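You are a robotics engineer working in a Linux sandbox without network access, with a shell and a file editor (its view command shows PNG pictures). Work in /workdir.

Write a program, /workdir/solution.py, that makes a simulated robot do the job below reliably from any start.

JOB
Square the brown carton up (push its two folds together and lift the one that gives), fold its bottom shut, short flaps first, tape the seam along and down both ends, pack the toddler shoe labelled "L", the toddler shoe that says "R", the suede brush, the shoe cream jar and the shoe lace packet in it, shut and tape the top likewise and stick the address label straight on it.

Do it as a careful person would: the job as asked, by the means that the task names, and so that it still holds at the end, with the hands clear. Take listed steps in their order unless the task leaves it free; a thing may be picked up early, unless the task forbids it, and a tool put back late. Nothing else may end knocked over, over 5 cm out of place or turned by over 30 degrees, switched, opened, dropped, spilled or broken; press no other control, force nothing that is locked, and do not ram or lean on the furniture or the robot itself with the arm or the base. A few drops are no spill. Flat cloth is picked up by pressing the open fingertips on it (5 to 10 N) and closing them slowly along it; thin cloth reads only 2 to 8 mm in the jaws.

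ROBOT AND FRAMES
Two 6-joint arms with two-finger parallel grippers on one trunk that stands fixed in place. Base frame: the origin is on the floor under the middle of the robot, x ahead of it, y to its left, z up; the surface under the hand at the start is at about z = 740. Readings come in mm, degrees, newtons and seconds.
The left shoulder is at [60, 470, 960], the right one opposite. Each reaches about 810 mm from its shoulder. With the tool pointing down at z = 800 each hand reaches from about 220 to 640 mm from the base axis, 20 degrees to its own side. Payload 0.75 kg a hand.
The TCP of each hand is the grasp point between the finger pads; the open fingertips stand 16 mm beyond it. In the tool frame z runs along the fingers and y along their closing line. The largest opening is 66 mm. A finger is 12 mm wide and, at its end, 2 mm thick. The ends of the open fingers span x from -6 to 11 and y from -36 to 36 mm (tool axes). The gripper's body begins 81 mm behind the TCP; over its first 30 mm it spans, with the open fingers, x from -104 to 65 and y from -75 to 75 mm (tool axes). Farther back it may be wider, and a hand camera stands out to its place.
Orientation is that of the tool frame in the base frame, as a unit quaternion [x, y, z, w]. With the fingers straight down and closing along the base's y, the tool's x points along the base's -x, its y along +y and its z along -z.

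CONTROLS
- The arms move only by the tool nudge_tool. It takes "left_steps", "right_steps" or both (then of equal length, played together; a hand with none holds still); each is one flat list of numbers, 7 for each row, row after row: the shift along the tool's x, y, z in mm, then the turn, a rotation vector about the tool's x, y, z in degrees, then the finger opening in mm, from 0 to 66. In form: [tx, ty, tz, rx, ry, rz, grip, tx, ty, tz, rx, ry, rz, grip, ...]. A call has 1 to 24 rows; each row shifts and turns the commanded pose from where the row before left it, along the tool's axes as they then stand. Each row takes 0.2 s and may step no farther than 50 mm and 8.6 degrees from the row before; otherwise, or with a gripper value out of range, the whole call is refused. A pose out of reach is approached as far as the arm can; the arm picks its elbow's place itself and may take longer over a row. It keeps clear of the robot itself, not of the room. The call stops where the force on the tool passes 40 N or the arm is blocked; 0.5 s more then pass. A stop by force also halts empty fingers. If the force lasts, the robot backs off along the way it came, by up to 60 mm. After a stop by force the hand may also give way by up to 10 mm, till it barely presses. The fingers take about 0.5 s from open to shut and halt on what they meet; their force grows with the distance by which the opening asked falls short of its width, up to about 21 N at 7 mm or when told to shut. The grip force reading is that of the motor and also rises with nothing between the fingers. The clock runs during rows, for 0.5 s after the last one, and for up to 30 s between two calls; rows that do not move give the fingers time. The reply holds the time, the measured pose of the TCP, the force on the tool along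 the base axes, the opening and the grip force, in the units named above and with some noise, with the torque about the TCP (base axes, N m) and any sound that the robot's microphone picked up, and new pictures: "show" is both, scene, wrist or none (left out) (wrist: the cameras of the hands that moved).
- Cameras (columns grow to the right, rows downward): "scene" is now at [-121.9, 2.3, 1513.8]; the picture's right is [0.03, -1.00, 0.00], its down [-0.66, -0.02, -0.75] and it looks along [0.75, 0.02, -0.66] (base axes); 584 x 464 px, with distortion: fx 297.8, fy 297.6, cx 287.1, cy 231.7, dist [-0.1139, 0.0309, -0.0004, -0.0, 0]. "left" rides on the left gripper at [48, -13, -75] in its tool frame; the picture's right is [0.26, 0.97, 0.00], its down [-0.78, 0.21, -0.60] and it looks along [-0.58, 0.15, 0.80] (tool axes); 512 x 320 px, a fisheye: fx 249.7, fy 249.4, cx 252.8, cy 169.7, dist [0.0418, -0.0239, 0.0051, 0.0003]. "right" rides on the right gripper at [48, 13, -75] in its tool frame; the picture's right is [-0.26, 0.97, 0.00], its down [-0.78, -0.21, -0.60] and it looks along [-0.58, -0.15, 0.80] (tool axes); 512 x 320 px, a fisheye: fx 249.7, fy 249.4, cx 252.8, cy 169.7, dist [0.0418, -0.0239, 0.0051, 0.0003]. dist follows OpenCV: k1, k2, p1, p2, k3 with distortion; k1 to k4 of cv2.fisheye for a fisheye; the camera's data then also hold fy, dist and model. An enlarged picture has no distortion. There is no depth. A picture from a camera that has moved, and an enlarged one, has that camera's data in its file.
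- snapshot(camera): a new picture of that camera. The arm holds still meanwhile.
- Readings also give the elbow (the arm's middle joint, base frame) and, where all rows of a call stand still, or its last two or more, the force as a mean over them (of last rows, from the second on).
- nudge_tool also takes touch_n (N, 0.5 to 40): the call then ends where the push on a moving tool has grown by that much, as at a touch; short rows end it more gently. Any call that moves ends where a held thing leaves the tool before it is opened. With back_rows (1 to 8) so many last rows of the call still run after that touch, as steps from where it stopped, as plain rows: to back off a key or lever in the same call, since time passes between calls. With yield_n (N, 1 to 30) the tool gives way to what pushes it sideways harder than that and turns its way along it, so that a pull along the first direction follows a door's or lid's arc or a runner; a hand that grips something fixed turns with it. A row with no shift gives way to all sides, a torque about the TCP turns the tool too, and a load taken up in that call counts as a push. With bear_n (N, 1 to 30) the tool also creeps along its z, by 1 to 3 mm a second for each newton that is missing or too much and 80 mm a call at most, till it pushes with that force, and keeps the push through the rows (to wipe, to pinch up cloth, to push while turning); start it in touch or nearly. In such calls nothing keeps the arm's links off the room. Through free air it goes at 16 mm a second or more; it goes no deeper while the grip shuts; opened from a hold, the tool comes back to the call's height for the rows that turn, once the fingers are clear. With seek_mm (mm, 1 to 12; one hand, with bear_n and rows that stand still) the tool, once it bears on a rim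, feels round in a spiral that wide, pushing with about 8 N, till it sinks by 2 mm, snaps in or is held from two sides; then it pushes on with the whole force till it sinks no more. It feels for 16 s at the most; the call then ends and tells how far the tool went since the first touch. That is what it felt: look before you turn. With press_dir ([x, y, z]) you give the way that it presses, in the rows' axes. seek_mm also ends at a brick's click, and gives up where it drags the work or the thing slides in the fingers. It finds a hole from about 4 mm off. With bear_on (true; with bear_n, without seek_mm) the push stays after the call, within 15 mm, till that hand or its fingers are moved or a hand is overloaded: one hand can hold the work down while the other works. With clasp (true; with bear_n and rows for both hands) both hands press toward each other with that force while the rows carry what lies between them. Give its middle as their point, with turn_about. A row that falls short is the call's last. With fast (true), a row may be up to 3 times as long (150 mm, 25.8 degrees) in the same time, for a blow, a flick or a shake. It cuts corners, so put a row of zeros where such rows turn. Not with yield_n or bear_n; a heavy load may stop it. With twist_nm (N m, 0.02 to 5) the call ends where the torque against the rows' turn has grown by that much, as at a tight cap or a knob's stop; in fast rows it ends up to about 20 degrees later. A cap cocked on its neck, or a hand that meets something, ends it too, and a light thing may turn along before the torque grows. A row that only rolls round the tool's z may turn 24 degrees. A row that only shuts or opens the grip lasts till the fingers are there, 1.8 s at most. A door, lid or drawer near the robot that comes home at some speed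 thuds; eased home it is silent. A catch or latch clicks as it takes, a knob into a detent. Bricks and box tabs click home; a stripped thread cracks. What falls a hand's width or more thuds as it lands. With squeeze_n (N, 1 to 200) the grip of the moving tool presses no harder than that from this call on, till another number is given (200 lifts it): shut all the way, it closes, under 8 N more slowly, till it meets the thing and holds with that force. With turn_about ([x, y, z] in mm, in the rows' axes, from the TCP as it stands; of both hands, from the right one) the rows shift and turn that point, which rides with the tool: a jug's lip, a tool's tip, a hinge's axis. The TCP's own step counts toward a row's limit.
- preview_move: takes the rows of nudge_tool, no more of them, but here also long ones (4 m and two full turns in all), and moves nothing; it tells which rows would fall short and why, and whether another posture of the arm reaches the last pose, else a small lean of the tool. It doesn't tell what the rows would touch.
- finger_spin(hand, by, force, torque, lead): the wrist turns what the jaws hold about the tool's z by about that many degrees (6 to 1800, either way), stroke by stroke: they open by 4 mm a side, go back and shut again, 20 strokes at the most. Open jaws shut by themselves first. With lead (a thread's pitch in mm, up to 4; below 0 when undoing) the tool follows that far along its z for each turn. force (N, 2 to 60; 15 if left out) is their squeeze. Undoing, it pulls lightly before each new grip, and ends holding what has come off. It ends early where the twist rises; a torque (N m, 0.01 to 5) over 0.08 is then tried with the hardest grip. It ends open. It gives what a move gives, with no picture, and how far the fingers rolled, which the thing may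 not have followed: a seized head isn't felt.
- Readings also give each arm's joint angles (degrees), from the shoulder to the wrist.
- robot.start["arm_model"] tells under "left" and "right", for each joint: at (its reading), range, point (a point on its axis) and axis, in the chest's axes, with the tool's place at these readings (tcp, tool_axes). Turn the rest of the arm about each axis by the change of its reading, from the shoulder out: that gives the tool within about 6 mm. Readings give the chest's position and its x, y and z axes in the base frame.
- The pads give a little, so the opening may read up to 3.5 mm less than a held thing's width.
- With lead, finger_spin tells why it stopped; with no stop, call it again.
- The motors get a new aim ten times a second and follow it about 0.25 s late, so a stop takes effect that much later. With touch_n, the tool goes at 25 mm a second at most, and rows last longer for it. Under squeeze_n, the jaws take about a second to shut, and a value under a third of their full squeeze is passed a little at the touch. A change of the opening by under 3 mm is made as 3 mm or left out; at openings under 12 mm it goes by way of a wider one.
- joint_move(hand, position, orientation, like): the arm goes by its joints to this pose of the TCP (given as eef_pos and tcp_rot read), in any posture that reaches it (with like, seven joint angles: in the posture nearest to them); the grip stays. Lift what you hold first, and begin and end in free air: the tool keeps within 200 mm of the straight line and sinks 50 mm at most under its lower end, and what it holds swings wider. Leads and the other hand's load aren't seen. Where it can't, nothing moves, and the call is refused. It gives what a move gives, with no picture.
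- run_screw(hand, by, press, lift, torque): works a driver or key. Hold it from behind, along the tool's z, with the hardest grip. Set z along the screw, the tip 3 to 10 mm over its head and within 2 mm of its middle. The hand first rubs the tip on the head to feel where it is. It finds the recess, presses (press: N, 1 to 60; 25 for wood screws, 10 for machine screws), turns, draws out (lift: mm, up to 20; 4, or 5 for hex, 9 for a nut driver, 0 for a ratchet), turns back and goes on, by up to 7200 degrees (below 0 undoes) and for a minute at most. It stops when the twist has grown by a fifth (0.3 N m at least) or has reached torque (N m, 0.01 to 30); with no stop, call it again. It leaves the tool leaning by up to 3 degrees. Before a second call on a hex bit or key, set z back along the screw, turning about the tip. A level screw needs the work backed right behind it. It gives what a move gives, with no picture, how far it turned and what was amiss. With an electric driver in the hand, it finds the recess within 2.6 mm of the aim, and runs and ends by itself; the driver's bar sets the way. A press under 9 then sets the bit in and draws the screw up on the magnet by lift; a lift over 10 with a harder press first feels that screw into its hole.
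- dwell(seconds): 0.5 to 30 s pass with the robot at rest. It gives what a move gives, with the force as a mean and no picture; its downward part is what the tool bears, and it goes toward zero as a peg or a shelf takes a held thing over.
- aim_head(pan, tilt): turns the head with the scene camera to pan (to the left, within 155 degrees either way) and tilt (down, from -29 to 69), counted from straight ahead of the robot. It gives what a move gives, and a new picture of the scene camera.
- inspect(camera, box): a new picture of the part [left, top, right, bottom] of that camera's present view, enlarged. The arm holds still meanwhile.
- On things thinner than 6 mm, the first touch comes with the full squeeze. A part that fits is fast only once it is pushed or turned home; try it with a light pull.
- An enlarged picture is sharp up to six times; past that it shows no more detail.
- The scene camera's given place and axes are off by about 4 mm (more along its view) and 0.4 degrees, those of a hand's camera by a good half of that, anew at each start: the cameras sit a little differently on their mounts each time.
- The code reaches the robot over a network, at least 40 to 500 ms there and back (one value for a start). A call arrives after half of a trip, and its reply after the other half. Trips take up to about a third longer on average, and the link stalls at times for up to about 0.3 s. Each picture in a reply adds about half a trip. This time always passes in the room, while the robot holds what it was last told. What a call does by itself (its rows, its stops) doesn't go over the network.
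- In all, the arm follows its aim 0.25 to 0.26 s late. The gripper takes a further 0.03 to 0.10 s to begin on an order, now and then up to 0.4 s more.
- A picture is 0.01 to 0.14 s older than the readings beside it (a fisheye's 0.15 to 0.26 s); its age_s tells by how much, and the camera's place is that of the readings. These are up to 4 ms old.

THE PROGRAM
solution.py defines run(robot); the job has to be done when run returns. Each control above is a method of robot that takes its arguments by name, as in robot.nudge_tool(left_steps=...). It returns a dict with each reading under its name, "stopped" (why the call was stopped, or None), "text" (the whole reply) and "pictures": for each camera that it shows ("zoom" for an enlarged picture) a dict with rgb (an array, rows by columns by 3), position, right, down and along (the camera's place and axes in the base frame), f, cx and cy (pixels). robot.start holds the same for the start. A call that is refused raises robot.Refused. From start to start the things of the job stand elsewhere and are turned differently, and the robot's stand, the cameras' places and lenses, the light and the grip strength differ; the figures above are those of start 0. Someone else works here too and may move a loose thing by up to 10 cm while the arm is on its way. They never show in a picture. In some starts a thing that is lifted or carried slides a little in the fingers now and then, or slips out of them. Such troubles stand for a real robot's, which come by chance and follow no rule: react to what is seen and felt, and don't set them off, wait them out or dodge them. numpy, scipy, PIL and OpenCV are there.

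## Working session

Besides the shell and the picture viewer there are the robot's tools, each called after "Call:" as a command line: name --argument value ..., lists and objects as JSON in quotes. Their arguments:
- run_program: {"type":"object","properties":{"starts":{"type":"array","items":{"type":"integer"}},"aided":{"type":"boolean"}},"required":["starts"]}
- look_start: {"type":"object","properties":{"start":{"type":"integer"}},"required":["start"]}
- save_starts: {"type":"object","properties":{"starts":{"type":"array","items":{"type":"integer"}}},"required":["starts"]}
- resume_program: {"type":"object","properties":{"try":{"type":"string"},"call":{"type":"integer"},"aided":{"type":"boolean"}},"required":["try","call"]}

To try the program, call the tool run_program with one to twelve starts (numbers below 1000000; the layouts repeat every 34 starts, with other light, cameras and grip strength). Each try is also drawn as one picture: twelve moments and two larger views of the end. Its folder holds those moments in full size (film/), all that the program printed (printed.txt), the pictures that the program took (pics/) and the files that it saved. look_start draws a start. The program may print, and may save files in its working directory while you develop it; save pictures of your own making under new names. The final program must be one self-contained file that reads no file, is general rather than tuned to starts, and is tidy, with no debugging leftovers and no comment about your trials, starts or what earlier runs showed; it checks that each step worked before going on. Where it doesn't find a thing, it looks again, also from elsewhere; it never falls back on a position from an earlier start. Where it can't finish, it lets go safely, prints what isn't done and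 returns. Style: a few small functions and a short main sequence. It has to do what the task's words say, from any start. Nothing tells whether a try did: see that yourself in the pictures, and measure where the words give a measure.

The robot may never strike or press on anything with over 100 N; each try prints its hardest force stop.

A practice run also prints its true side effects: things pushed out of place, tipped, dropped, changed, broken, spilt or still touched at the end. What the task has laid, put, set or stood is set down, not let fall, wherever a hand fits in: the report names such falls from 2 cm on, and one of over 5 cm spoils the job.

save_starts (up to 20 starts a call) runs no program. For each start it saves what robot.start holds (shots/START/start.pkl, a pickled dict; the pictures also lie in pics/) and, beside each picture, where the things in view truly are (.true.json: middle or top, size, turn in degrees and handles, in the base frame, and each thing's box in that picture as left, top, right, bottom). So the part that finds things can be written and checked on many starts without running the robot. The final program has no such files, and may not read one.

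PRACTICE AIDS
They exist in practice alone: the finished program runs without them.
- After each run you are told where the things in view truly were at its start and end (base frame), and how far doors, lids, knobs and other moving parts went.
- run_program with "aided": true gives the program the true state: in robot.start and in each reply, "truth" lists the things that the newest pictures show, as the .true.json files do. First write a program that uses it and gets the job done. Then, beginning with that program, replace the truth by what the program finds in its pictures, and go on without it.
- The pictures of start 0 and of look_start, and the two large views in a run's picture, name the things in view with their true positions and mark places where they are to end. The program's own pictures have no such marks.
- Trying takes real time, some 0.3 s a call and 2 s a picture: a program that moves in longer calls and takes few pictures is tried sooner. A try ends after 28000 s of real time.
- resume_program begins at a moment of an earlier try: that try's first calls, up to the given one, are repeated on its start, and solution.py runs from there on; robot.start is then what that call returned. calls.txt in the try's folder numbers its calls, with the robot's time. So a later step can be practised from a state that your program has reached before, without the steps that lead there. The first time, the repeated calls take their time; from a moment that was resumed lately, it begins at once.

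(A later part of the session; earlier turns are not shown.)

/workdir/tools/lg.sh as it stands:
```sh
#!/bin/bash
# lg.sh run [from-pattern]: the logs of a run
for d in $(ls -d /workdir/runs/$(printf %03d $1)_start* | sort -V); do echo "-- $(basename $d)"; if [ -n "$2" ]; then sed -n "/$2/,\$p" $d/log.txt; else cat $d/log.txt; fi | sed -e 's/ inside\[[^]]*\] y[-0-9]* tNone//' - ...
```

Call:
run_program --starts '[12,27,6,17]' --aided true

```text
start 12: the program ran to its end; ended at 87 s after 51 calls; force stops 1, the hardest at 40 N; side effects: pc carton left is still touched; pc carton right is still touched; pc carton back bottom is still touched; picture: runs/071_start12/film.png
truly, at the start (base frame, mm): brown carton middle [441.0, 100.0, 742.0], turned -90.0 degrees; toddler shoe middle [371.0, 385.0, 762.0], turned 0.0 degrees; brown carton inside top [396.0, 100.0, 828.0], turned -90.0 degrees; toddler shoe middle [669.0, 396.0, 762.0], turned -71.0 degrees; suede brush middle [504.0, 267.0, 754.0], turned -34.0 degrees; shoe cream jar middle [558.0, 453.0, 759.0], turned -73.0 degrees; shoe lace packet middle [606.0, 263.0, 751.0], turned -88.0 degrees; address label middle [511.0, -450.0, 815.0], turned -90.0 degrees; brown carton back bottom flap middle [347.0, -70.0, 752.0], turned to 0.0 degrees (shut 90.0, open 0.0); brown carton back wall middle [441.0, -70.0, 752.0], turned to 178.0 degrees (shut 90.0, open 0.0); brown carton front bottom flap middle [347.0, 100.0, 742.0], turned to 0.0 degrees (shut 90.0, open 0.0); brown carton back top flap middle [535.0, -70.0, 752.0], turned to 0.0 degrees (shut 90.0, open 0.0); brown carton left bottom flap middle [351.0, 135.0, 749.0], turned to 0.0 degrees (shut 90.0, open 0.0); brown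 carton left wall middle [441.0, 135.0, 749.0], turned to 2.0 degrees (shut 90.0, open 0.0); red tape gun middle [455.0, -298.0, 769.0], turned 5.0 degrees; brown carton front top flap middle [535.0, 100.0, 742.0], turned to 0.0 degrees (shut 90.0, open 0.0)
truly, at the end (base frame, mm): brown carton middle [450.0, 146.0, 827.0], turned -91.0 degrees; toddler shoe middle [371.0, 385.0, 762.0], turned 0.0 degrees; brown carton inside top [410.0, 196.0, 901.0], turned -91.0 degrees; toddler shoe middle [669.0, 396.0, 762.0], turned -71.0 degrees; suede brush middle [506.0, 277.0, 754.0], turned -23.0 degrees; shoe cream jar middle [558.0, 453.0, 759.0], turned -73.0 degrees; shoe lace packet middle [607.0, 263.0, 751.0], turned -88.0 degrees; address label middle [511.0, -450.0, 815.0], turned -90.0 degrees; brown carton back wall middle [449.0, 11.0, 930.0], turned to 177.9 degrees (shut 90.0, open 0.0); brown carton right bottom flap middle [358.0, -19.0, 948.0], turned to 0.0 degrees (shut 90.0, open 0.0); brown carton left wall middle [451.0, 179.0, 814.0], turned to 2.1 degrees (shut 90.0, open 0.0); brown carton back bottom flap middle [355.0, 15.0, 935.0], turned to -0.1 degrees (shut 90.0, open 0.0); brown carton left bottom flap middle [361.0, 183.0, 818.0], turned to 0.0 degrees (shut 90.0, open 0.0); brown carton back top flap middle [542.0, 7.0, 926.0], turned to 0.0 degrees (shut 90.0, open 0.0); brown carton left top flap middle [540.0, 175.0, 810.0], turned to 0.0 degrees (shut 90.0, open 0.0); brown carton front bottom flap middle [356.0, 150.0, 832.0], turned to 0.1 degrees (shut 90.0, open 0.0)
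truly, parts that move: brown carton back bottom flap turns from 90 (shut) to 0 (open) degrees: 0 at the start, -0.1 to 0 on the way, -0.1 at the end; brown carton back wall turns from 90 (shut) to 0 (open) degrees: 178 at the start, 177.9 to 178 on the way, 177.9 at the end; brown carton front bottom flap turns from 90 (shut) to 0 (open) degrees: 0 at the start, 0 to 0.1 on the way, 0.1 at the end; brown carton back top flap turns from 90 (shut) to 0 (open) degrees: 0 at the start, 0 to 0 on the way, 0 at the end; brown carton left bottom flap turns from 90 (shut) to 0 (open) degrees: 0 at the start, 0 to 0 on the way, 0 at the end; brown carton left wall turns from 90 (shut) to 0 (open) degrees: 2 at the start, 2 to 2.1 on the way, 2.1 at the end; brown carton front top flap turns from 90 (shut) to 0 (open) degrees: 0 at the start, 0 to 0 on the way, 0 at the end; brown carton left top flap turns from 90 (shut) to 0 (open) degrees: 0 at the start, 0 to 0 on the way, 0 at the end

start 27: the program ran to its end; ended at 110 s after 52 calls; force stops 1, the hardest at 40 N; side effects: pc carton back is still touched; pc carton left is still touched; pc carton right is still touched; picture: runs/071_start27/film.png
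truly, at the start (base frame, mm): brown carton middle [290.0, 147.0, 742.0], turned -79.0 degrees; toddler shoe middle [334.0, 442.0, 762.0], turned 8.0 degrees; brown carton inside top [246.0, 138.0, 828.0], turned -79.0 degrees; toddler shoe middle [390.0, 352.0, 762.0], turned 10.0 degrees; suede brush middle [433.0, 541.0, 754.0], turned -50.0 degrees; shoe cream jar middle [569.0, 262.0, 759.0], turned 17.0 degrees; shoe lace packet middle [618.0, 419.0, 751.0], turned 128.0 degrees; address label middle [556.0, -433.0, 815.0], turned -81.0 degrees; brown carton back wall middle [323.0, -20.0, 752.0], turned to 178.0 degrees (shut 90.0, open 0.0); brown carton back top flap middle [415.0, -2.0, 752.0], turned to 0.0 degrees (shut 90.0, open 0.0); brown carton back bottom flap middle [231.0, -38.0, 752.0], turned to 0.0 degrees (shut 90.0, open 0.0); brown carton front top flap middle [382.0, 165.0, 742.0], turned to 0.0 degrees (shut 90.0, open 0.0); brown carton left wall middle [283.0, 181.0, 749.0], turned to 2.0 degrees (shut 90.0, open 0.0); brown carton left top flap middle [371.0, 199.0, 749.0], turned to 0.0 degrees (shut 90.0, open 0.0); brown carton front bottom flap middle [198.0, 129.0, 742.0], turned to 0.0 degrees (shut 90.0, open 0.0); red tape gun middle [418.0, -230.0, 769.0], turned 12.0 degrees
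truly, at the end (base frame, mm): brown carton middle [392.0, 237.0, 864.0], turned -73.0 degrees; toddler shoe middle [334.0, 442.0, 762.0], turned 8.0 degrees; brown carton inside top [344.0, 255.0, 946.0], turned -73.0 degrees; toddler shoe middle [390.0, 352.0, 762.0], turned 10.0 degrees; suede brush middle [433.0, 541.0, 754.0], turned -50.0 degrees; shoe cream jar middle [569.0, 262.0, 759.0], turned 17.0 degrees; shoe lace packet middle [618.0, 419.0, 751.0], turned 128.0 degrees; address label middle [556.0, -433.0, 815.0], turned -81.0 degrees; brown carton back wall middle [438.0, 89.0, 935.0], turned to 178.0 degrees (shut 90.0, open 0.0); brown carton right bottom flap middle [362.0, 30.0, 945.0], turned to -0.1 degrees (shut 90.0, open 0.0); brown carton left wall middle [381.0, 270.0, 857.0], turned to 2.0 degrees (shut 90.0, open 0.0); brown carton back bottom flap middle [348.0, 63.0, 939.0], turned to 0.5 degrees (shut 90.0, open 0.0); brown carton back top flap middle [528.0, 116.0, 930.0], turned to 0.0 degrees (shut 90.0, open 0.0); brown carton left bottom flap middle [295.0, 245.0, 861.0], turned to 0.0 degrees (shut 90.0, open 0.0); brown carton left top flap middle [468.0, 296.0, 853.0], turned to 0.0 degrees (shut 90.0, open 0.0); brown carton front bottom flap middle [302.0, 210.0, 868.0], turned to 0.1 degrees (shut 90.0, open 0.0)
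truly, parts that move: brown carton back wall turns from 90 (shut) to 0 (open) degrees: 178 at the start, 178 to 178 on the way, 178 at the end; brown carton back top flap turns from 90 (shut) to 0 (open) degrees: 0 at the start, 0 to 0 on the way, 0 at the end; brown carton back bottom flap turns from 90 (shut) to 0 (open) degrees: 0 at the start, 0 to 0.5 on the way, 0.5 at the end; brown carton front top flap turns from 90 (shut) to 0 (open) degrees: 0 at the start, 0 to 0 on the way, 0 at the end; brown carton left wall turns from 90 (shut) to 0 (open) degrees: 2 at the start, 2 to 2 on the way, 2 at the end; brown carton left top flap turns from 90 (shut) to 0 (open) degrees: 0 at the start, 0 to 0 on the way, 0 at the end; brown carton front bottom flap turns from 90 (shut) to 0 (open) degrees: 0 at the start, 0 to 0.1 on the way, 0.1 at the end; brown carton left bottom flap turns from 90 (shut) to 0 (open) degrees: 0 at the start, 0 to 0 on the way, 0 at the end

start 6: the program ran to its end; ended at 251 s after 139 calls; force stops 0; side effects: pc carton front bottom is still touched; pc carton back bottom is still touched; picture: runs/071_start6/film.png
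truly, at the start (base frame, mm): brown carton middle [395.0, 34.0, 742.0], turned -105.0 degrees; toddler shoe middle [336.0, 232.0, 762.0], turned -6.0 degrees; brown carton inside top [352.0, 46.0, 828.0], turned -105.0 degrees; toddler shoe middle [511.0, 263.0, 762.0], turned 8.0 degrees; suede brush middle [564.0, 72.0, 754.0], turned 70.0 degrees; shoe cream jar middle [409.0, 382.0, 759.0], turned -106.0 degrees; shoe lace packet middle [690.0, 264.0, 751.0], turned 150.0 degrees; address label middle [557.0, -560.0, 815.0], turned -104.0 degrees; brown carton back bottom flap middle [261.0, -106.0, 752.0], turned to 0.0 degrees (shut 90.0, open 0.0); brown carton left bottom flap middle [317.0, 91.0, 749.0], turned to 0.0 degrees (shut 90.0, open 0.0); brown carton left wall middle [404.0, 68.0, 749.0], turned to 2.0 degrees (shut 90.0, open 0.0); brown carton back wall middle [352.0, -130.0, 752.0], turned to 178.0 degrees (shut 90.0, open 0.0); brown carton front bottom flap middle [304.0, 58.0, 742.0], turned to 0.0 degrees (shut 90.0, open 0.0); brown carton left top flap middle [491.0, 45.0, 749.0], turned to 0.0 degrees (shut 90.0, open 0.0); brown carton back top flap middle [442.0, -154.0, 752.0], turned to 0.0 degrees (shut 90.0, open 0.0); brown carton front top flap middle [486.0, 11.0, 742.0], turned to 0.0 degrees (shut 90.0, open 0.0)
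truly, at the end (base frame, mm): brown carton middle [320.0, -84.0, 876.0], turned -32.0 degrees; toddler shoe middle [336.0, 232.0, 762.0], turned -6.0 degrees; brown carton inside top [367.0, -11.0, 921.0], turned -32.0 degrees; toddler shoe middle [511.0, 263.0, 762.0], turned 8.0 degrees; suede brush middle [564.0, 72.0, 754.0], turned 70.0 degrees; shoe cream jar middle [409.0, 382.0, 759.0], turned -106.0 degrees; shoe lace packet middle [690.0, 264.0, 751.0], turned 150.0 degrees; address label middle [557.0, -560.0, 815.0], turned -104.0 degrees; brown carton left bottom flap middle [302.0, 28.0, 923.0], turned to 90.0 degrees (shut 90.0, open 0.0); brown carton front bottom flap middle [343.0, -48.0, 927.0], turned to 90.3 degrees (shut 90.0, open 0.0); brown carton back bottom flap middle [395.0, 22.0, 927.0], turned to 90.2 degrees (shut 90.0, open 0.0); brown carton left wall middle [267.0, 53.0, 876.0], turned to 87.7 degrees (shut 90.0, open 0.0); brown carton right bottom flap middle [437.0, -53.0, 923.0], turned to 90.0 degrees (shut 90.0, open 0.0); brown carton back wall middle [419.0, 59.0, 876.0], turned to 92.3 degrees (shut 90.0, open 0.0); red tape gun middle [443.0, -360.0, 769.0], turned 16.0 degrees; brown carton left top flap middle [267.0, 53.0, 786.0], turned to 0.0 degrees (shut 90.0, open 0.0)
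truly, parts that move: brown carton back bottom flap turns from 90 (shut) to 0 (open) degrees: 0 at the start, -2.5 to 90.2 on the way, 90.2 at the end; brown carton left bottom flap turns from 90 (shut) to 0 (open) degrees: 0 at the start, 0 to 118.4 on the way, 90 at the end; brown carton left wall turns from 90 (shut) to 0 (open) degrees: 2 at the start, 2 to 91.9 on the way, 87.7 at the end; brown carton back wall turns from 90 (shut) to 0 (open) degrees: 178 at the start, 88.1 to 178 on the way, 92.3 at the end; brown carton front bottom flap turns from 90 (shut) to 0 (open) degrees: 0 at the start, -2 to 90.3 on the way, 90.3 at the end; brown carton left top flap turns from 90 (shut) to 0 (open) degrees: 0 at the start, 0 to 0 on the way, 0 at the end; brown carton back top flap turns from 90 (shut) to 0 (open) degrees: 0 at the start, 0 to 3.2 on the way, 3.2 at the end; brown carton front top flap turns from 90 (shut) to 0 (open) degrees: 0 at the start, -2.9 to 3.2 on the way, 1 at the end

start 17: the program ran to its end; ended at 79 s after 48 calls; force stops 0; side effects: none; picture: runs/071_start17/film.png
truly, at the start (base frame, mm): brown carton middle [487.0, 167.0, 742.0], turned -83.0 degrees; toddler shoe middle [471.0, 487.0, 762.0], turned -13.0 degrees; brown carton inside top [442.0, 162.0, 828.0], turned -83.0 degrees; toddler shoe middle [789.0, 499.0, 762.0], turned -165.0 degrees; suede brush middle [712.0, 225.0, 754.0], turned -114.0 degrees; shoe cream jar middle [647.0, 489.0, 759.0], turned 27.0 degrees; shoe lace packet middle [510.0, 348.0, 751.0], turned -4.0 degrees; address label middle [565.0, -377.0, 815.0], turned -82.0 degrees; brown carton back bottom flap middle [415.0, -13.0, 752.0], turned to 0.0 degrees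 (shut 90.0, open 0.0); brown carton back wall middle [508.0, -1.0, 752.0], turned to 178.0 degrees (shut 90.0, open 0.0); brown carton front bottom flap middle [393.0, 155.0, 742.0], turned to 0.0 degrees (shut 90.0, open 0.0); brown carton left bottom flap middle [393.0, 191.0, 749.0], turned to 0.0 degrees (shut 90.0, open 0.0); brown carton back top flap middle [601.0, 11.0, 752.0], turned to 0.0 degrees (shut 90.0, open 0.0); brown carton left wall middle [482.0, 202.0, 749.0], turned to 2.0 degrees (shut 90.0, open 0.0); red tape gun middle [587.0, -212.0, 769.0], turned -2.0 degrees; brown carton left top flap middle [571.0, 213.0, 749.0], turned to 0.0 degrees (shut 90.0, open 0.0)
truly, at the end (base frame, mm): brown carton middle [485.0, 195.0, 742.0], turned -84.0 degrees; toddler shoe middle [471.0, 487.0, 762.0], turned -13.0 degrees; brown carton inside top [441.0, 191.0, 828.0], turned -84.0 degrees; toddler shoe middle [789.0, 499.0, 762.0], turned -165.0 degrees; suede brush middle [712.0, 225.0, 754.0], turned -114.0 degrees; shoe cream jar middle [647.0, 489.0, 759.0], turned 27.0 degrees; shoe lace packet middle [510.0, 348.0, 751.0], turned -4.0 degrees; address label middle [565.0, -377.0, 815.0], turned -82.0 degrees; brown carton back wall middle [502.0, 26.0, 752.0], turned to 178.0 degrees (shut 90.0, open 0.0); brown carton back bottom flap middle [409.0, 17.0, 752.0], turned to 0.0 degrees (shut 90.0, open 0.0); brown carton right bottom flap middle [416.0, -18.0, 745.0], turned to -0.0 degrees (shut 90.0, open 0.0); brown carton back top flap middle [595.0, 36.0, 752.0], turned to 0.0 degrees (shut 90.0, open 0.0); brown carton left wall middle [481.0, 230.0, 749.0], turned to 2.0 degrees (shut 90.0, open 0.0); brown carton front bottom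 flap middle [392.0, 186.0, 742.0], turned to 0.0 degrees (shut 90.0, open 0.0); brown carton left bottom flap middle [392.0, 221.0, 749.0], turned to -0.0 degrees (shut 90.0, open 0.0); brown carton left top flap middle [571.0, 239.0, 749.0], turned to 0.0 degrees (shut 90.0, open 0.0)
truly, parts that move: brown carton back bottom flap turns from 90 (shut) to 0 (open) degrees: 0 at the start, 0 to 0 on the way, 0 at the end; brown carton back wall turns from 90 (shut) to 0 (open) degrees: 178 at the start, 178 to 178 on the way, 178 at the end; brown carton front bottom flap turns from 90 (shut) to 0 (open) degrees: 0 at the start, 0 to 0 on the way, 0 at the end; brown carton left bottom flap turns from 90 (shut) to 0 (open) degrees: 0 at the start, 0 to 0 on the way, -0 at the end; brown carton back top flap turns from 90 (shut) to 0 (open) degrees: 0 at the start, 0 to 0 on the way, 0 at the end; brown carton left wall turns from 90 (shut) to 0 (open) degrees: 2 at the start, 2 to 2 on the way, 2 at the end; brown carton left top flap turns from 90 (shut) to 0 (open) degrees: 0 at the start, 0 to 0 on the way, 0 at the end; brown carton front top flap turns from 90 (shut) to 0 (open) degrees: 0 at the start, 0 to 0.1 on the way, 0.1 at the end
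```

```bash
cd /workdir && ls && wc -l src/*.py dev/*.py && tools/lg.sh 71 "placard" | cut -c1-220 | tail -120
```

```text
P
dev
pics
runs
shots
solution.py
src
start0
tools
v
   231 src/a_kin.py
   215 src/b_rig.py
   114 src/c_view.py
    95 src/d_cal.py
   107 src/e_things.py
    42 src/f_carton.py
   204 src/g_fold.py
    92 src/h_tape.py
   116 src/i_pack.py
    68 src/j_plan.py
   206 dev/base.py
    24 dev/c12.py
    25 dev/cal2.py
    42 dev/e1.py
    23 dev/e10.py
    22 dev/e11.py
    15 dev/e12.py
     8 dev/e13.py
    10 dev/e14.py
    22 dev/e15.py
    21 dev/e16.py
    15 dev/e2.py
    24 dev/e3.py
    16 dev/e4.py
    26 dev/e5.py
     8 dev/e6.py
    17 dev/e7.py
    18 dev/e8.py
    10 dev/e9.py
    90 dev/hook.py
    31 dev/j1.py
    50 dev/j2.py
    35 dev/j3.py
    21 dev/j4.py
    33 dev/j5.py
     4 dev/j6.py
     4 dev/j7.py
    35 dev/j8.py
     5 dev/k1.py
    14 dev/k2.py
   187 dev/kin.py
    23 dev/m.py
   187 dev/p1.py
   129 dev/p2.py
    30 dev/s1.py
   127 dev/t.py
     1 dev/until.py
    15 dev/x1.py
    20 dev/x2.py
     4 dev/x3.py
  2881 total
-- 071_start6
placard (655 -115 0) high (375 -10 58) flat goal (385 17 0)
== survey call 34 t 53.8
     T flat Lw=2 [389, 18, 742] y-92 t0
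slid (389 18 -2) (385 17 0)
== slide call 41 t 69.4
     T held Lw=92 Rw=92 [390, 12, 742] y-91 t0
  #53  r [370 -82 942] off [ 8.6 10.9 35.3] dq [ 0.1 -2.5 -1.9 -0.5 -0.9 -1. ] w 57.8 q [ 51   9 110  -1  23  59]
     T held Lw=88 Rw=88 [390, 12, 742] y-91 t0
  #55  r [370 -91 942] off [ 8.5  6.4 35.6] dq [-0.3 -3.1 -1.3 -0.  -0.5 -1.5] w 58.8 q [ 50   8 111   0  23  58]
     T held Lw=90 Rw=90 [390, 12, 742] y-91 t0
  #57  r [370 -87 942] off [ 8.7  5.5 35.8] dq [-0.3 -3.1 -1.1 -0.4 -0.7 -0.8] w 58.6 q [ 50   8 111  -1  23  59]
== square call 58 t 94.8
     T left short Lb=50 Lw=90 Rw=90 [393, 12, 742] y-92 t0
     T held2 Lb=50 Lw=89 Rw=89 [393, 12, 742] y-92 t0
  #73  l [388  37 936] off [ 3.4 -8.7 26.4] dq [ 0.3 -1.9 -1.   0.2 -1.  -0.1] w 0.0 q [ 52  25  84   4  47 -14]
     T both shorts Lb=50 Lw=86 Rb=50 Rw=86 [395, 13, 742] y-92 t0
== shorts call 81 t 140.5
     T stood Fb=-2 Ft=2 Kb=-2 Lb=50 Lw=86 Rb=50 Rw=86 [324, -82, 876] y-32 t90
== stand call 96 t 165.5
     T sunk Lb=68 Lw=88 Rb=89 Rw=88 [322, -83, 876] y-32 t90
     T right long Fb=47 Lb=89 Lw=88 Rb=85 Rw=88 [318, -87, 876] y-33 t90
     T shut Fb=90 Kb=90 Lb=90 Lw=88 Rb=90 [320, -84, 876] y-32 t90
  #134  l [324   2 937] off [-0.8 -3.2 15.2] dq [ 0.2 -1.  -0.3  1.3 -0.4  0.1] w 0.0 q [  42   33   93 -100  -62 -121]
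== bottom call 135 t 245.7
FAIL Trouble('a place is out of reach of the right arm') [('dev_main', 1501), ('st_tape1', 1463), ('taping', 1452), ('take_gun', 1062), ('settle', 383), ('solve', 266)]
== end call 139 t 250.7
-- 071_start12
placard (710 0 0) high (375 5 62) flat goal (430 90 -5)
== survey call 32 t 53.6
     T flat Lw=2 [434, 93, 742] y-93 t0
slid (434 93 -3) (430 90 -5)
== slide call 41 t 67.9
   #51 STOP ['dev_main', 'st_square', 'lift_fold', 'move'] stopped in row 19 (right hand): the force on the tool passed its limit at 40 N
FAIL Trouble('stopped in row 19 (right hand): the force on the tool passed its limit at 40 N) [('dev_main', 1501), ('st_square', 1435), ('lift_fold', 858), ('move', 376), ('call', 351)]
== end call 51 t 87.3
-- 071_start17
placard (805 50 0) high (375 5 62) flat goal (484 167 7)
== survey call 36 t 54.7
== slide call 36 t 54.7
     T held Lw=2 [485, 195, 742] y-84 t0
  #47  r [473  55 896] off [-1.7 -0.9 -1.4] dq [ 0.1 -0.1  0.4  0.  -0.  -0.1] w 60.0 q [50 51 46  4 53 41]
FAIL Trouble('a place is out of reach of the right arm') [('dev_main', 1501), ('st_square', 1435), ('true_up', 1433), ('move', 367), ('lead', 271), ('solve', 266)]
== end call 48 t 78.8
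-- 071_start27
placard (640 5 0) high (375 5 62) flat goal (415 155 15)
== survey call 33 t 65.2
     T flat Lw=2 [412, 158, 742] y-75 t0
slid (412 158 15) (415 155 15)
== slide call 40 t 82.8
   #52 STOP ['dev_main', 'st_square', 'lift_fold', 'move'] stopped in row 6 (left hand): the force on the tool passed its limit at 40 N
FAIL Trouble('stopped in row 6 (left hand): the force on the tool passed its limit at 40 N) [('dev_main', 1501), ('st_square', 1435), ('lift_fold', 861), ('move', 376), ('call', 351)]
== end call 52 t 109.6
```

```bash
cd /workdir && cat src/a_kin.py src/b_rig.py
```

```text
"""Squares a flat carton up, shuts and tapes its bottom, packs it, shuts and tapes its top and labels it.

Lengths are in mm and angles in degrees; a pose is a 4 x 4 matrix in the base frame.
"""
from contextlib import suppress
from functools import cache
from itertools import product

import cv2
import numpy as np
from scipy.ndimage import map_coordinates
from scipy.spatial.transform import Rotation


class Trouble(Exception):
    """A step did not go as it should."""


def expect(holds, otherwise):
    if not holds:
        raise Trouble(otherwise)


# ---------------------------------------------------------------- geometry

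TABLE = 740.0
AHEAD, LEFT, UP = np.eye(3)


def vec(*a):
    return np.array(a, float)


def size(v):
    return float(np.linalg.norm(v))


def sin(degrees):
    return np.sin(np.radians(degrees))


def cos(degrees):
    return np.cos(np.radians(degrees))


def wrap(degrees, period=360):
    return (degrees + period / 2) % period - period / 2


def bearing(v):
    return np.degrees(np.arctan2(v[1], v[0]))


def from_rotvec(v):
    return cv2.Rodrigues(np.radians(np.asarray(v, float)))[0]


def rotvec(m):
    return Rotation.from_matrix(m).as_rotvec(degrees=True)


def pose(p=(0, 0, 0), r=None):
    t = np.eye(4)
    t[:3, 3] = p
    if r is not None:
        t[:3, :3] = r
    return t


def move_by(x=0, y=0, z=0):
    return pose((x, y, z))


def turn(axis, degrees):
    return pose(r=from_rotvec(axis * degrees))


def spot(x, y, yaw, height=0):
    return pose((x, y, TABLE + height)) @ turn(UP, yaw)


def yaw_of(t):
    return bearing(t[:3, 0])


def inv(t):
    return pose(-t[:3, :3].T @ t[:3, 3], t[:3, :3].T)


def at(t, p):
    return np.asarray(p, float) @ t[:3, :3].T + t[:3, 3]


def shifted(t, d):
    return pose(t[:3, 3] + d, t[:3, :3])


def raised(t, d):
    return shifted(t, UP * d)


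def back(t, d):
    return t @ move_by(z=-d)


def gap(a, b):
    return size(a[:3, 3] - b[:3, 3])


def twist(a, b):
    return rotvec(a[:3, :3].T @ b[:3, :3])


def blend(a, b, s):
    return pose(a[:3, 3] + s * (b[:3, 3] - a[:3, 3]), a[:3, :3] @ from_rotvec(s * twist(a, b)))


def densely(poses, n=3):
    return [blend(a, b, s) for a, b in zip(poses, poses[1:]) for s in np.arange(n) / n] + [poses[-1]]


def point(tip, az, el, roll=0):
    """The TCP pose with the fingertips at tip, pointing to azimuth az and el below the level.

    At roll 0 the fingers close level and the hand camera is underneath."""
    return back(pose(tip) @ turn(UP, az) @ turn(LEFT, el + 90) @ turn(UP, roll), 16)


def box(frame, low, high):
    low, high = vec(*low), vec(*high)
    return frame @ pose((low + high) / 2), abs(high - low) / 2


def shell(low, high, step=28):
    """Points on the faces of a box."""
    grid = [np.linspace(a, b, 2 + int(abs(b - a) / step)) for a, b in zip(low, high)]
    points = np.array(list(product(*grid)))
    return points[((points == low) | (points == high)).any(1)]


def distance(points, boxes):
    """The least distance of any of the points from any of the boxes, below zero inside one."""
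    frames, halves = map(np.array, zip(*boxes))
    d = np.abs((points - frames[:, None, :3, 3]) @ frames[:, :3, :3]) - halves[:, None]
    return float((np.linalg.norm(np.maximum(d, 0), axis=2) + np.minimum(d.max(2), 0)).min())


# ---------------------------------------------------------------- the arms' build

SIDE = {'left': 1, 'right': -1}
UPPER, FORE, HAND, BEND = 305.9, 300.0, 200.0, 11.31
LIMITS = np.array([[-175, -104, 2, -175, -105, -175], [175, 70, 178, 175, 126, 175]], float)
GRIPPER = [((-22, -75, -108), (22, 75, -81)), ((20, -26, -100), (65, 26, -70)), ((-105, -23, -150), (-20, 23, -98)),
           ((-30, -32, -225), (30, 32, -108))]
GRIPPER_POINTS = np.vstack([shell(*part) for part in GRIPPER])
STAND = box(pose(), (-300, -620, 800), (195, 620, 833))
FIXTURES = [STAND, box(pose(), (-300, -2000, 600), (2000, 2000, TABLE)), box(pose(), (-280, -60, 800), (-90, 60, 1600))]


def finger_points(side, width):
    return np.vstack([np.linspace((6 * x, side * (width / 2 + 2 * y), 16), (22 * x, side * (width / 2 + 28 * y), -65), 6)
                      for x in (-1, 1) for y in (0, 1)])


@cache
def hand_points(width):
    return np.vstack([GRIPPER_POINTS, finger_points(1, width), finger_points(-1, width)])


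def shoulder(side):
    return vec(60, 470 * side, 960)


def arm_frames(side, q):
    """The frames after each joint, and the TCP last."""
    links = [pose(shoulder(side)), pose(), move_by(UPPER * sin(BEND), 0, UPPER * cos(BEND)), pose(), move_by(z=FORE), pose()]
    frames, t = [], pose()
    for link, axis, angle in zip(links, (-side * UP, LEFT, LEFT, -side * UP, LEFT, -side * UP), q):
        t = t @ link @ turn(axis, angle)
        frames.append(t)
    return frames + [t @ move_by(z=HAND)]


def torques(side, frames, where, force):
    """What a force at that place in the tool frame does to each joint, in N m."""
    hinges = [-side * f[:3, 2] if i in (0, 3, 5) else f[:3, 1] for i, f in enumerate(frames[:6])]
    return (hinges * np.cross([at(frames[6], where) - f[:3, 3] for f in frames[:6]], force)).sum(1) / 1000


def arm_boxes(side, q, width=66):
    f = arm_frames(side, q)
    fingers = [((-12, -width / 2 - 12, -25), (12, width / 2 + 12, 16)), ((-22, -width / 2 - 28, -81), (22, width / 2 + 28, -25))]
    return [box(f[0], (-110, -80, -130), (80, 80, 40)), box(f[1], (-30, -35, 0), (85, 35, 320)),
            box(f[2], (-35, -45, -30), (35, 45, FORE))] + [box(f[6], *part) for part in GRIPPER + fingers]


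def postures(side, t):
    """The joint angles (elbow up, wrist either way) that give the TCP pose t."""
    w = t[:3, 3] - HAND * t[:3, 2] - shoulder(side)
    d = size(w)
    if not 100 < d < UPPER + FORE - 0.5:
        return []
    q1 = -side * bearing(w)
    q2 = bearing((w[2], size(w[:2]))) - np.degrees(np.arccos((UPPER ** 2 + d * d - FORE ** 2) / (2 * UPPER * d))) - BEND
    q3 = BEND + np.degrees(np.arccos((d * d - UPPER ** 2 - FORE ** 2) / (2 * UPPER * FORE)))
    m = (turn(UP, -side * q1) @ turn(LEFT, q2 + q3)).T @ t
    q5 = np.degrees(np.arccos(np.clip(m[2, 2], -1, 1)))
    return [vec(q1, q2, q3, -side * bearing(s * m[:2, 2]), s * q5, -side * bearing((-s * m[2, 0], s * m[2, 1]))) for s in (1, -1)]


def nearest(qs, near):
    return min((near + wrap(q - near) for q in qs), key=lambda q: np.abs(q - near).sum())


def joint_room(q):
    return float(np.min(np.minimum(q - LIMITS[0], LIMITS[1] - q)))


def tracks(side, path):
    """For each wrist posture: the least room to a limit or a singular posture along the path, and its joint angles."""
    choices = [postures(side, t) for t in path]
    found = []
    for q in choices[0] if all(choices) else []:
        track = np.array([q := nearest(qs, q) for qs in choices])
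        jump = np.abs(np.diff(track, axis=0, prepend=track[:1])).max()
        found.append((min(joint_room(track), track[:, 2].min() - 35, np.abs(track[:, 4]).min() - 5, 70 - jump), track))
    return found


def room(side, path):
    return max((r for r, _ in tracks(side, path)), default=-99)


# ---------------------------------------------------------------- moving the arms

class Arm:
    """One arm: what it reads, what it was told, and how its true pose differs from the reading."""

    def __init__(self, hand, reply):
        self.hand, self.side = hand, SIDE[hand]
        self.zero, self.shift, self.mount = np.zeros(6), np.zeros(3), pose()
        self.drag, self.trim = np.zeros(6), np.zeros(6)
        self.grip, self.burden, self.cargo = 66.0, np.zeros(4), np.zeros((0, 3))
        self.read(reply)
        self.rebase()

    def read(self, reply):
        self.raw = pose(reply[self.hand + '_eef_pos'], Rotation.from_quat(reply[self.hand + '_tcp_rot']).as_matrix())
        self.joints = np.delete(reply[self.hand + '_joint angles'], 2)
        self.width = reply[self.hand + '_gripper_width']

    def rebase(self):
        self.sent, self.aim, self.q = self.raw, self.tcp, self.joints.copy()

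    def error(self, q):
        """What turns a pose as read at the joint angles q into the true one."""
        return shifted(arm_frames(self.side, q + self.zero)[-1], self.shift) @ inv(arm_frames(self.side, q)[-1])

    @property
    def tcp(self):
        return self.error(self.joints) @ self.raw

    def solve(self, t):
        qs = [q - self.zero for q in postures(self.side, shifted(t, -self.shift))]
        if not qs or joint_room(nearest(qs, self.q)) < 0:
            raise Trouble(f'a place is out of reach of the {self.hand} arm')
        return nearest(qs, self.q)

    def lead(self, t):
        """The pose to ask for so that the soft joints, with their friction and load, come to rest at t."""
        q = self.solve(t)
        self.drag = np.clip(self.drag + (q - self.q) / 0.4, -1, 1)
        self.trim = self.trim * np.exp(-np.abs(q - self.q).max() / 15)
        self.q, self.aim = q, t
        f = arm_frames(self.side, q)
        held = torques(self.side, f, self.burden[:3], -UP * self.burden[3])
        load = held[1] + sum(m * size(f[i][:2, 3] - f[0][:2, 3]) for i, m in ((2, 0.0085), (4, 0.0060), (6, 0.0045)))
        friction = vec(0.13, 0.58 + 0.09 * load, 0.42 + 0.15 * held[2], 0.05, 0.3, 0.15)
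        sag = vec(0, 0.28 + 0.18 * load, 0.25, 0, 0.05, 0) + held * vec(0, 0.06, 0.25, 1.2, 1.1, 5.5)
        return arm_frames(self.side, q - sag + friction * self.drag + self.trim)[-1]

    def pushing(self, t, force, where=(0, 0, 16)):
        """The pose to aim at so that the hand, held up at t, pushes with that force."""
        q = self.solve(t) + self.zero
        give = torques(self.side, arm_frames(self.side, q), where, force) * vec(0.3, 0.15, 0.2, 0.8, 0.6, 3.5)
        return shifted(arm_frames(self.side, q + give)[-1], self.shift)

    def rows_to(self, goal, n):
        rows = []
        for k in range(n, 0, -1):
            step = blend(self.sent, goal, 1 / k)
            rows.append([*(inv(self.sent) @ step)[:3, 3], *twist(self.sent, step), self.grip])
            self.sent = step
        return np.round(rows, 4).tolist()

    def clearance(self, q, blocks):
        f = arm_frames(self.side, q + self.zero)
        hand = at(f[6], np.vstack([hand_points(self.grip), self.cargo]))
        forearm = np.linspace(f[2][:3, 3], f[4][:3, 3], 7)
        return min(distance(hand, blocks + arm_boxes(self.side, q)[:2]), distance(forearm, blocks) - 45)


def route(arm, goal, blocks):
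    """Joint angles to pass through, in straight lines of joint space, so that the arm keeps clear of the blocks."""
    reach = vec(9, 9, 7, 3, 4, 2)
    span = lambda a, b: size((a - b) * reach)
    ends = [(q, arm.clearance(q, blocks) - 4) for q in (arm.joints, goal)]

    def free(a, b):
        way = np.linspace(a, b, 2 + int(span(a, b) / 25))
        way = np.random.default_rng(0).permutation(way)
        return all(arm.clearance(q, blocks) > min(35, *(c + 0.12 * span(q, e) for e, c in ends)) for q in way)

    if free(arm.joints, goal):
        return [goal]
    rng, trees = np.random.default_rng(1), ([[arm.joints]], [[goal]])
    for n in range(600):
        via = arm.joints + rng.uniform() * (goal - arm.joints) + rng.normal(0, 60 + n, 6) / reach
        via = np.clip(via, LIMITS[0] + vec(12, 12, 43, 12, 12, 12), LIMITS[1] - vec(12, 12, 40, 12, 12, 12))
        ways = [min(tree, key=lambda way: span(way[-1], via)) + [via] for tree in trees]
        joined = [free(*way[-2:]) for way in ways]
        if all(joined):
            return ways[0][1:] + ways[1][-2::-1]
        for tree, way, ok in zip(trees, ways, joined):
            tree += [way] * ok
    raise Trouble(f'the {arm.hand} arm finds no free way')


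class Rig:
    """The robot, with what is known of the things on the table."""

    def __init__(self, robot):
        self.robot = robot
        self.arms = {hand: Arm(hand, robot.start) for hand in SIDE}
        self.left, self.right = self.arms.values()
        self.blocks, self.heard = {}, []
        self.head_mount, self.overview = pose(), None

    def call(self, control, **args):
        try:
            reply = getattr(self.robot, control)(**args)
        except self.robot.Refused as refusal:
            raise Trouble(f'{control} was refused: {refusal}')
        if 'left_eef_pos' in reply:
            for arm in self.arms.values():
                arm.read(reply)
        self.heard.append(str(reply.get('heard')))
        if reply.get('stopped'):
            for arm in self.arms.values():
                arm.rebase()
            raise Trouble(reply['stopped'])
        return reply

    def move(self, speed=150, spin=40, grip=None, rest=0, **paths):
        """Leads one hand or both through poses; grip is one opening or one for each hand."""
        paths = {self.arms[hand]: [p] if isinstance(p, np.ndarray) else p for hand, p in paths.items()}
        for arm in paths if grip is not None else []:
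            arm.grip = grip[arm.hand] if isinstance(grip, dict) else grip
        steps = [[arm.aim for arm in paths]]
        for k in range(max(map(len, paths.values()))):
            legs = [(a, p[min(k, len(p) - 1)]) for a, p in zip(steps[-1], paths.values())]
            n = 1 + int(max(max(gap(a, b) / min(speed / 5, 35), size(twist(a, b)) / min(spin / 5, 6.5)) for a, b in legs) - 1e-6)
            steps += [[blend(a, b, (i + 1) / n) for a, b in legs] for i in range(n)]
        rows = {arm.hand + '_steps': [] for arm in paths}
        try:
            for step in steps[1:] + steps[-1:] * rest:
                goals = {arm: arm.lead(t) for arm, t in zip(paths, step)}
                n = 1 + int(max(max(gap(arm.sent, t) / 48, size(twist(arm.sent, t)) / 8.4) for arm, t in goals.items()))
                for arm, t in goals.items():
                    rows[arm.hand + '_steps'] += arm.rows_to(t, n)
        except Trouble:
            for arm in paths:
                self.swing(arm.hand, arm.joints)
            raise
        for k in range(0, len(next(iter(rows.values()))), 24):
            self.call('nudge_tool', **{name: sum(r[k:k + 24], []) for name, r in rows.items()})

    def settle(self, *hands, tries=2):
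        """Takes out what is left between aim and pose in free air."""
        for _ in range(tries):
            off = [arm for arm in map(self.arms.get, hands) if gap(arm.tcp, arm.aim) > 1.5]
            for arm in off:
                arm.trim = arm.trim + np.clip(0.9 * (arm.q - arm.solve(arm.tcp)), -2, 2)
            if off:
                self.move(rest=1, **{arm.hand: arm.aim for arm in off})

    def jaws(self, hand, width):
        self.move(grip=width, rest=2, **{hand: self.arms[hand].aim})
        return self.arms[hand].width

    def swing(self, hand, q):
        arm = self.arms[hand]
        arm.q, arm.trim, arm.drag = q, np.zeros(6), np.sign(np.round(q - arm.joints))
        arm.sent = arm.lead(shifted(arm_frames(arm.side, q + arm.zero)[-1], arm.shift))
        self.call('joint_move', hand=hand, position=arm.sent[:3, 3].tolist(), like=np.insert(q, 2, 0).tolist(),
                  orientation=Rotation.from_matrix(arm.sent[:3, :3]).as_quat().tolist())

    def obstacles(self, hand):
        other = self.right if hand == 'left' else self.left
        return FIXTURES + sum(self.blocks.values(), []) + arm_boxes(other.side, other.joints + other.zero, other.width)

    def go(self, hand, path, grip=None):
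        """Takes the hand round all that is known to the start of the path, in the posture that suits the whole path."""
        arm = self.arms[hand]
        found = [(r, track[0] - arm.zero, track) for r, track in tracks(arm.side, [shifted(t, -arm.shift) for t in path])]
        if not found:
            raise Trouble(f'a place is out of reach of the {hand} arm')
        _, goal, _ = min(found, key=lambda f: np.abs(f[1] - arm.joints).max() + np.abs(f[2][:, 3]).mean() + 30 * max(0, 12 - f[0]))
        start = arm.joints
        for via in route(arm, goal, self.obstacles(hand)):
            for q in straight_parts(arm.side, start, via):
                self.swing(hand, q)
            start = via
        if grip is not None:
            arm.grip = grip

    def park(self, *hands):
        for hand in hands:
            self.go(hand, [point((300, 490 * SIDE[hand], 1060), 0, 80)])

    def snap(self, hand):
        arm = self.arms[hand]
        view = View(self.call('nudge_tool', show='wrist', **{hand + '_steps': [0] * 6 + [arm.grip]})['pictures'][hand])
        view.pose = arm.error(arm.joints) @ view.pose @ arm.mount
        hide_fingers(view, arm.side, arm.width)
        return view

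    def zoom(self, centre, half):
        """The scene camera's view of what lies within half of centre."""
        high, wide = self.overview.rgb.shape[:2]
        reach = min(half * self.overview.f[1] / size(centre - self.overview.pose[:3, 3]), high / 2 - 1) * vec(wide / high, 1)
        middle = np.clip(self.overview.project(centre)[0], reach, (wide, high) - reach)
        view = View(self.call('inspect', camera='scene', box=[int(v) for v in (*middle - reach, *middle + reach)])['pictures']['zoom'])
        view.pose = view.pose @ self.head_mount
        for arm in self.arms.values():
            for frame, half in arm_boxes(arm.side, arm.joints + arm.zero, arm.width):
                view.hide(at(frame, shell(-half - 4, half + 4, 999)))
        return view


def straight_parts(side, a, b):
    """Splits a joint move till the tool keeps near the straight line of each part, as joint_move demands."""
    way = np.array([arm_frames(side, q)[-1][:3, 3] for q in np.linspace(a, b, 7)])
    if np.linalg.norm(way - np.linspace(way[0], way[-1], 7), axis=1).max() < 150 and way[:, 2].min() > way[[0, -1], 2].min() - 30:
        return [b]
    return straight_parts(side, a, (a + b) / 2) + straight_parts(side, (a + b) / 2, b)
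```

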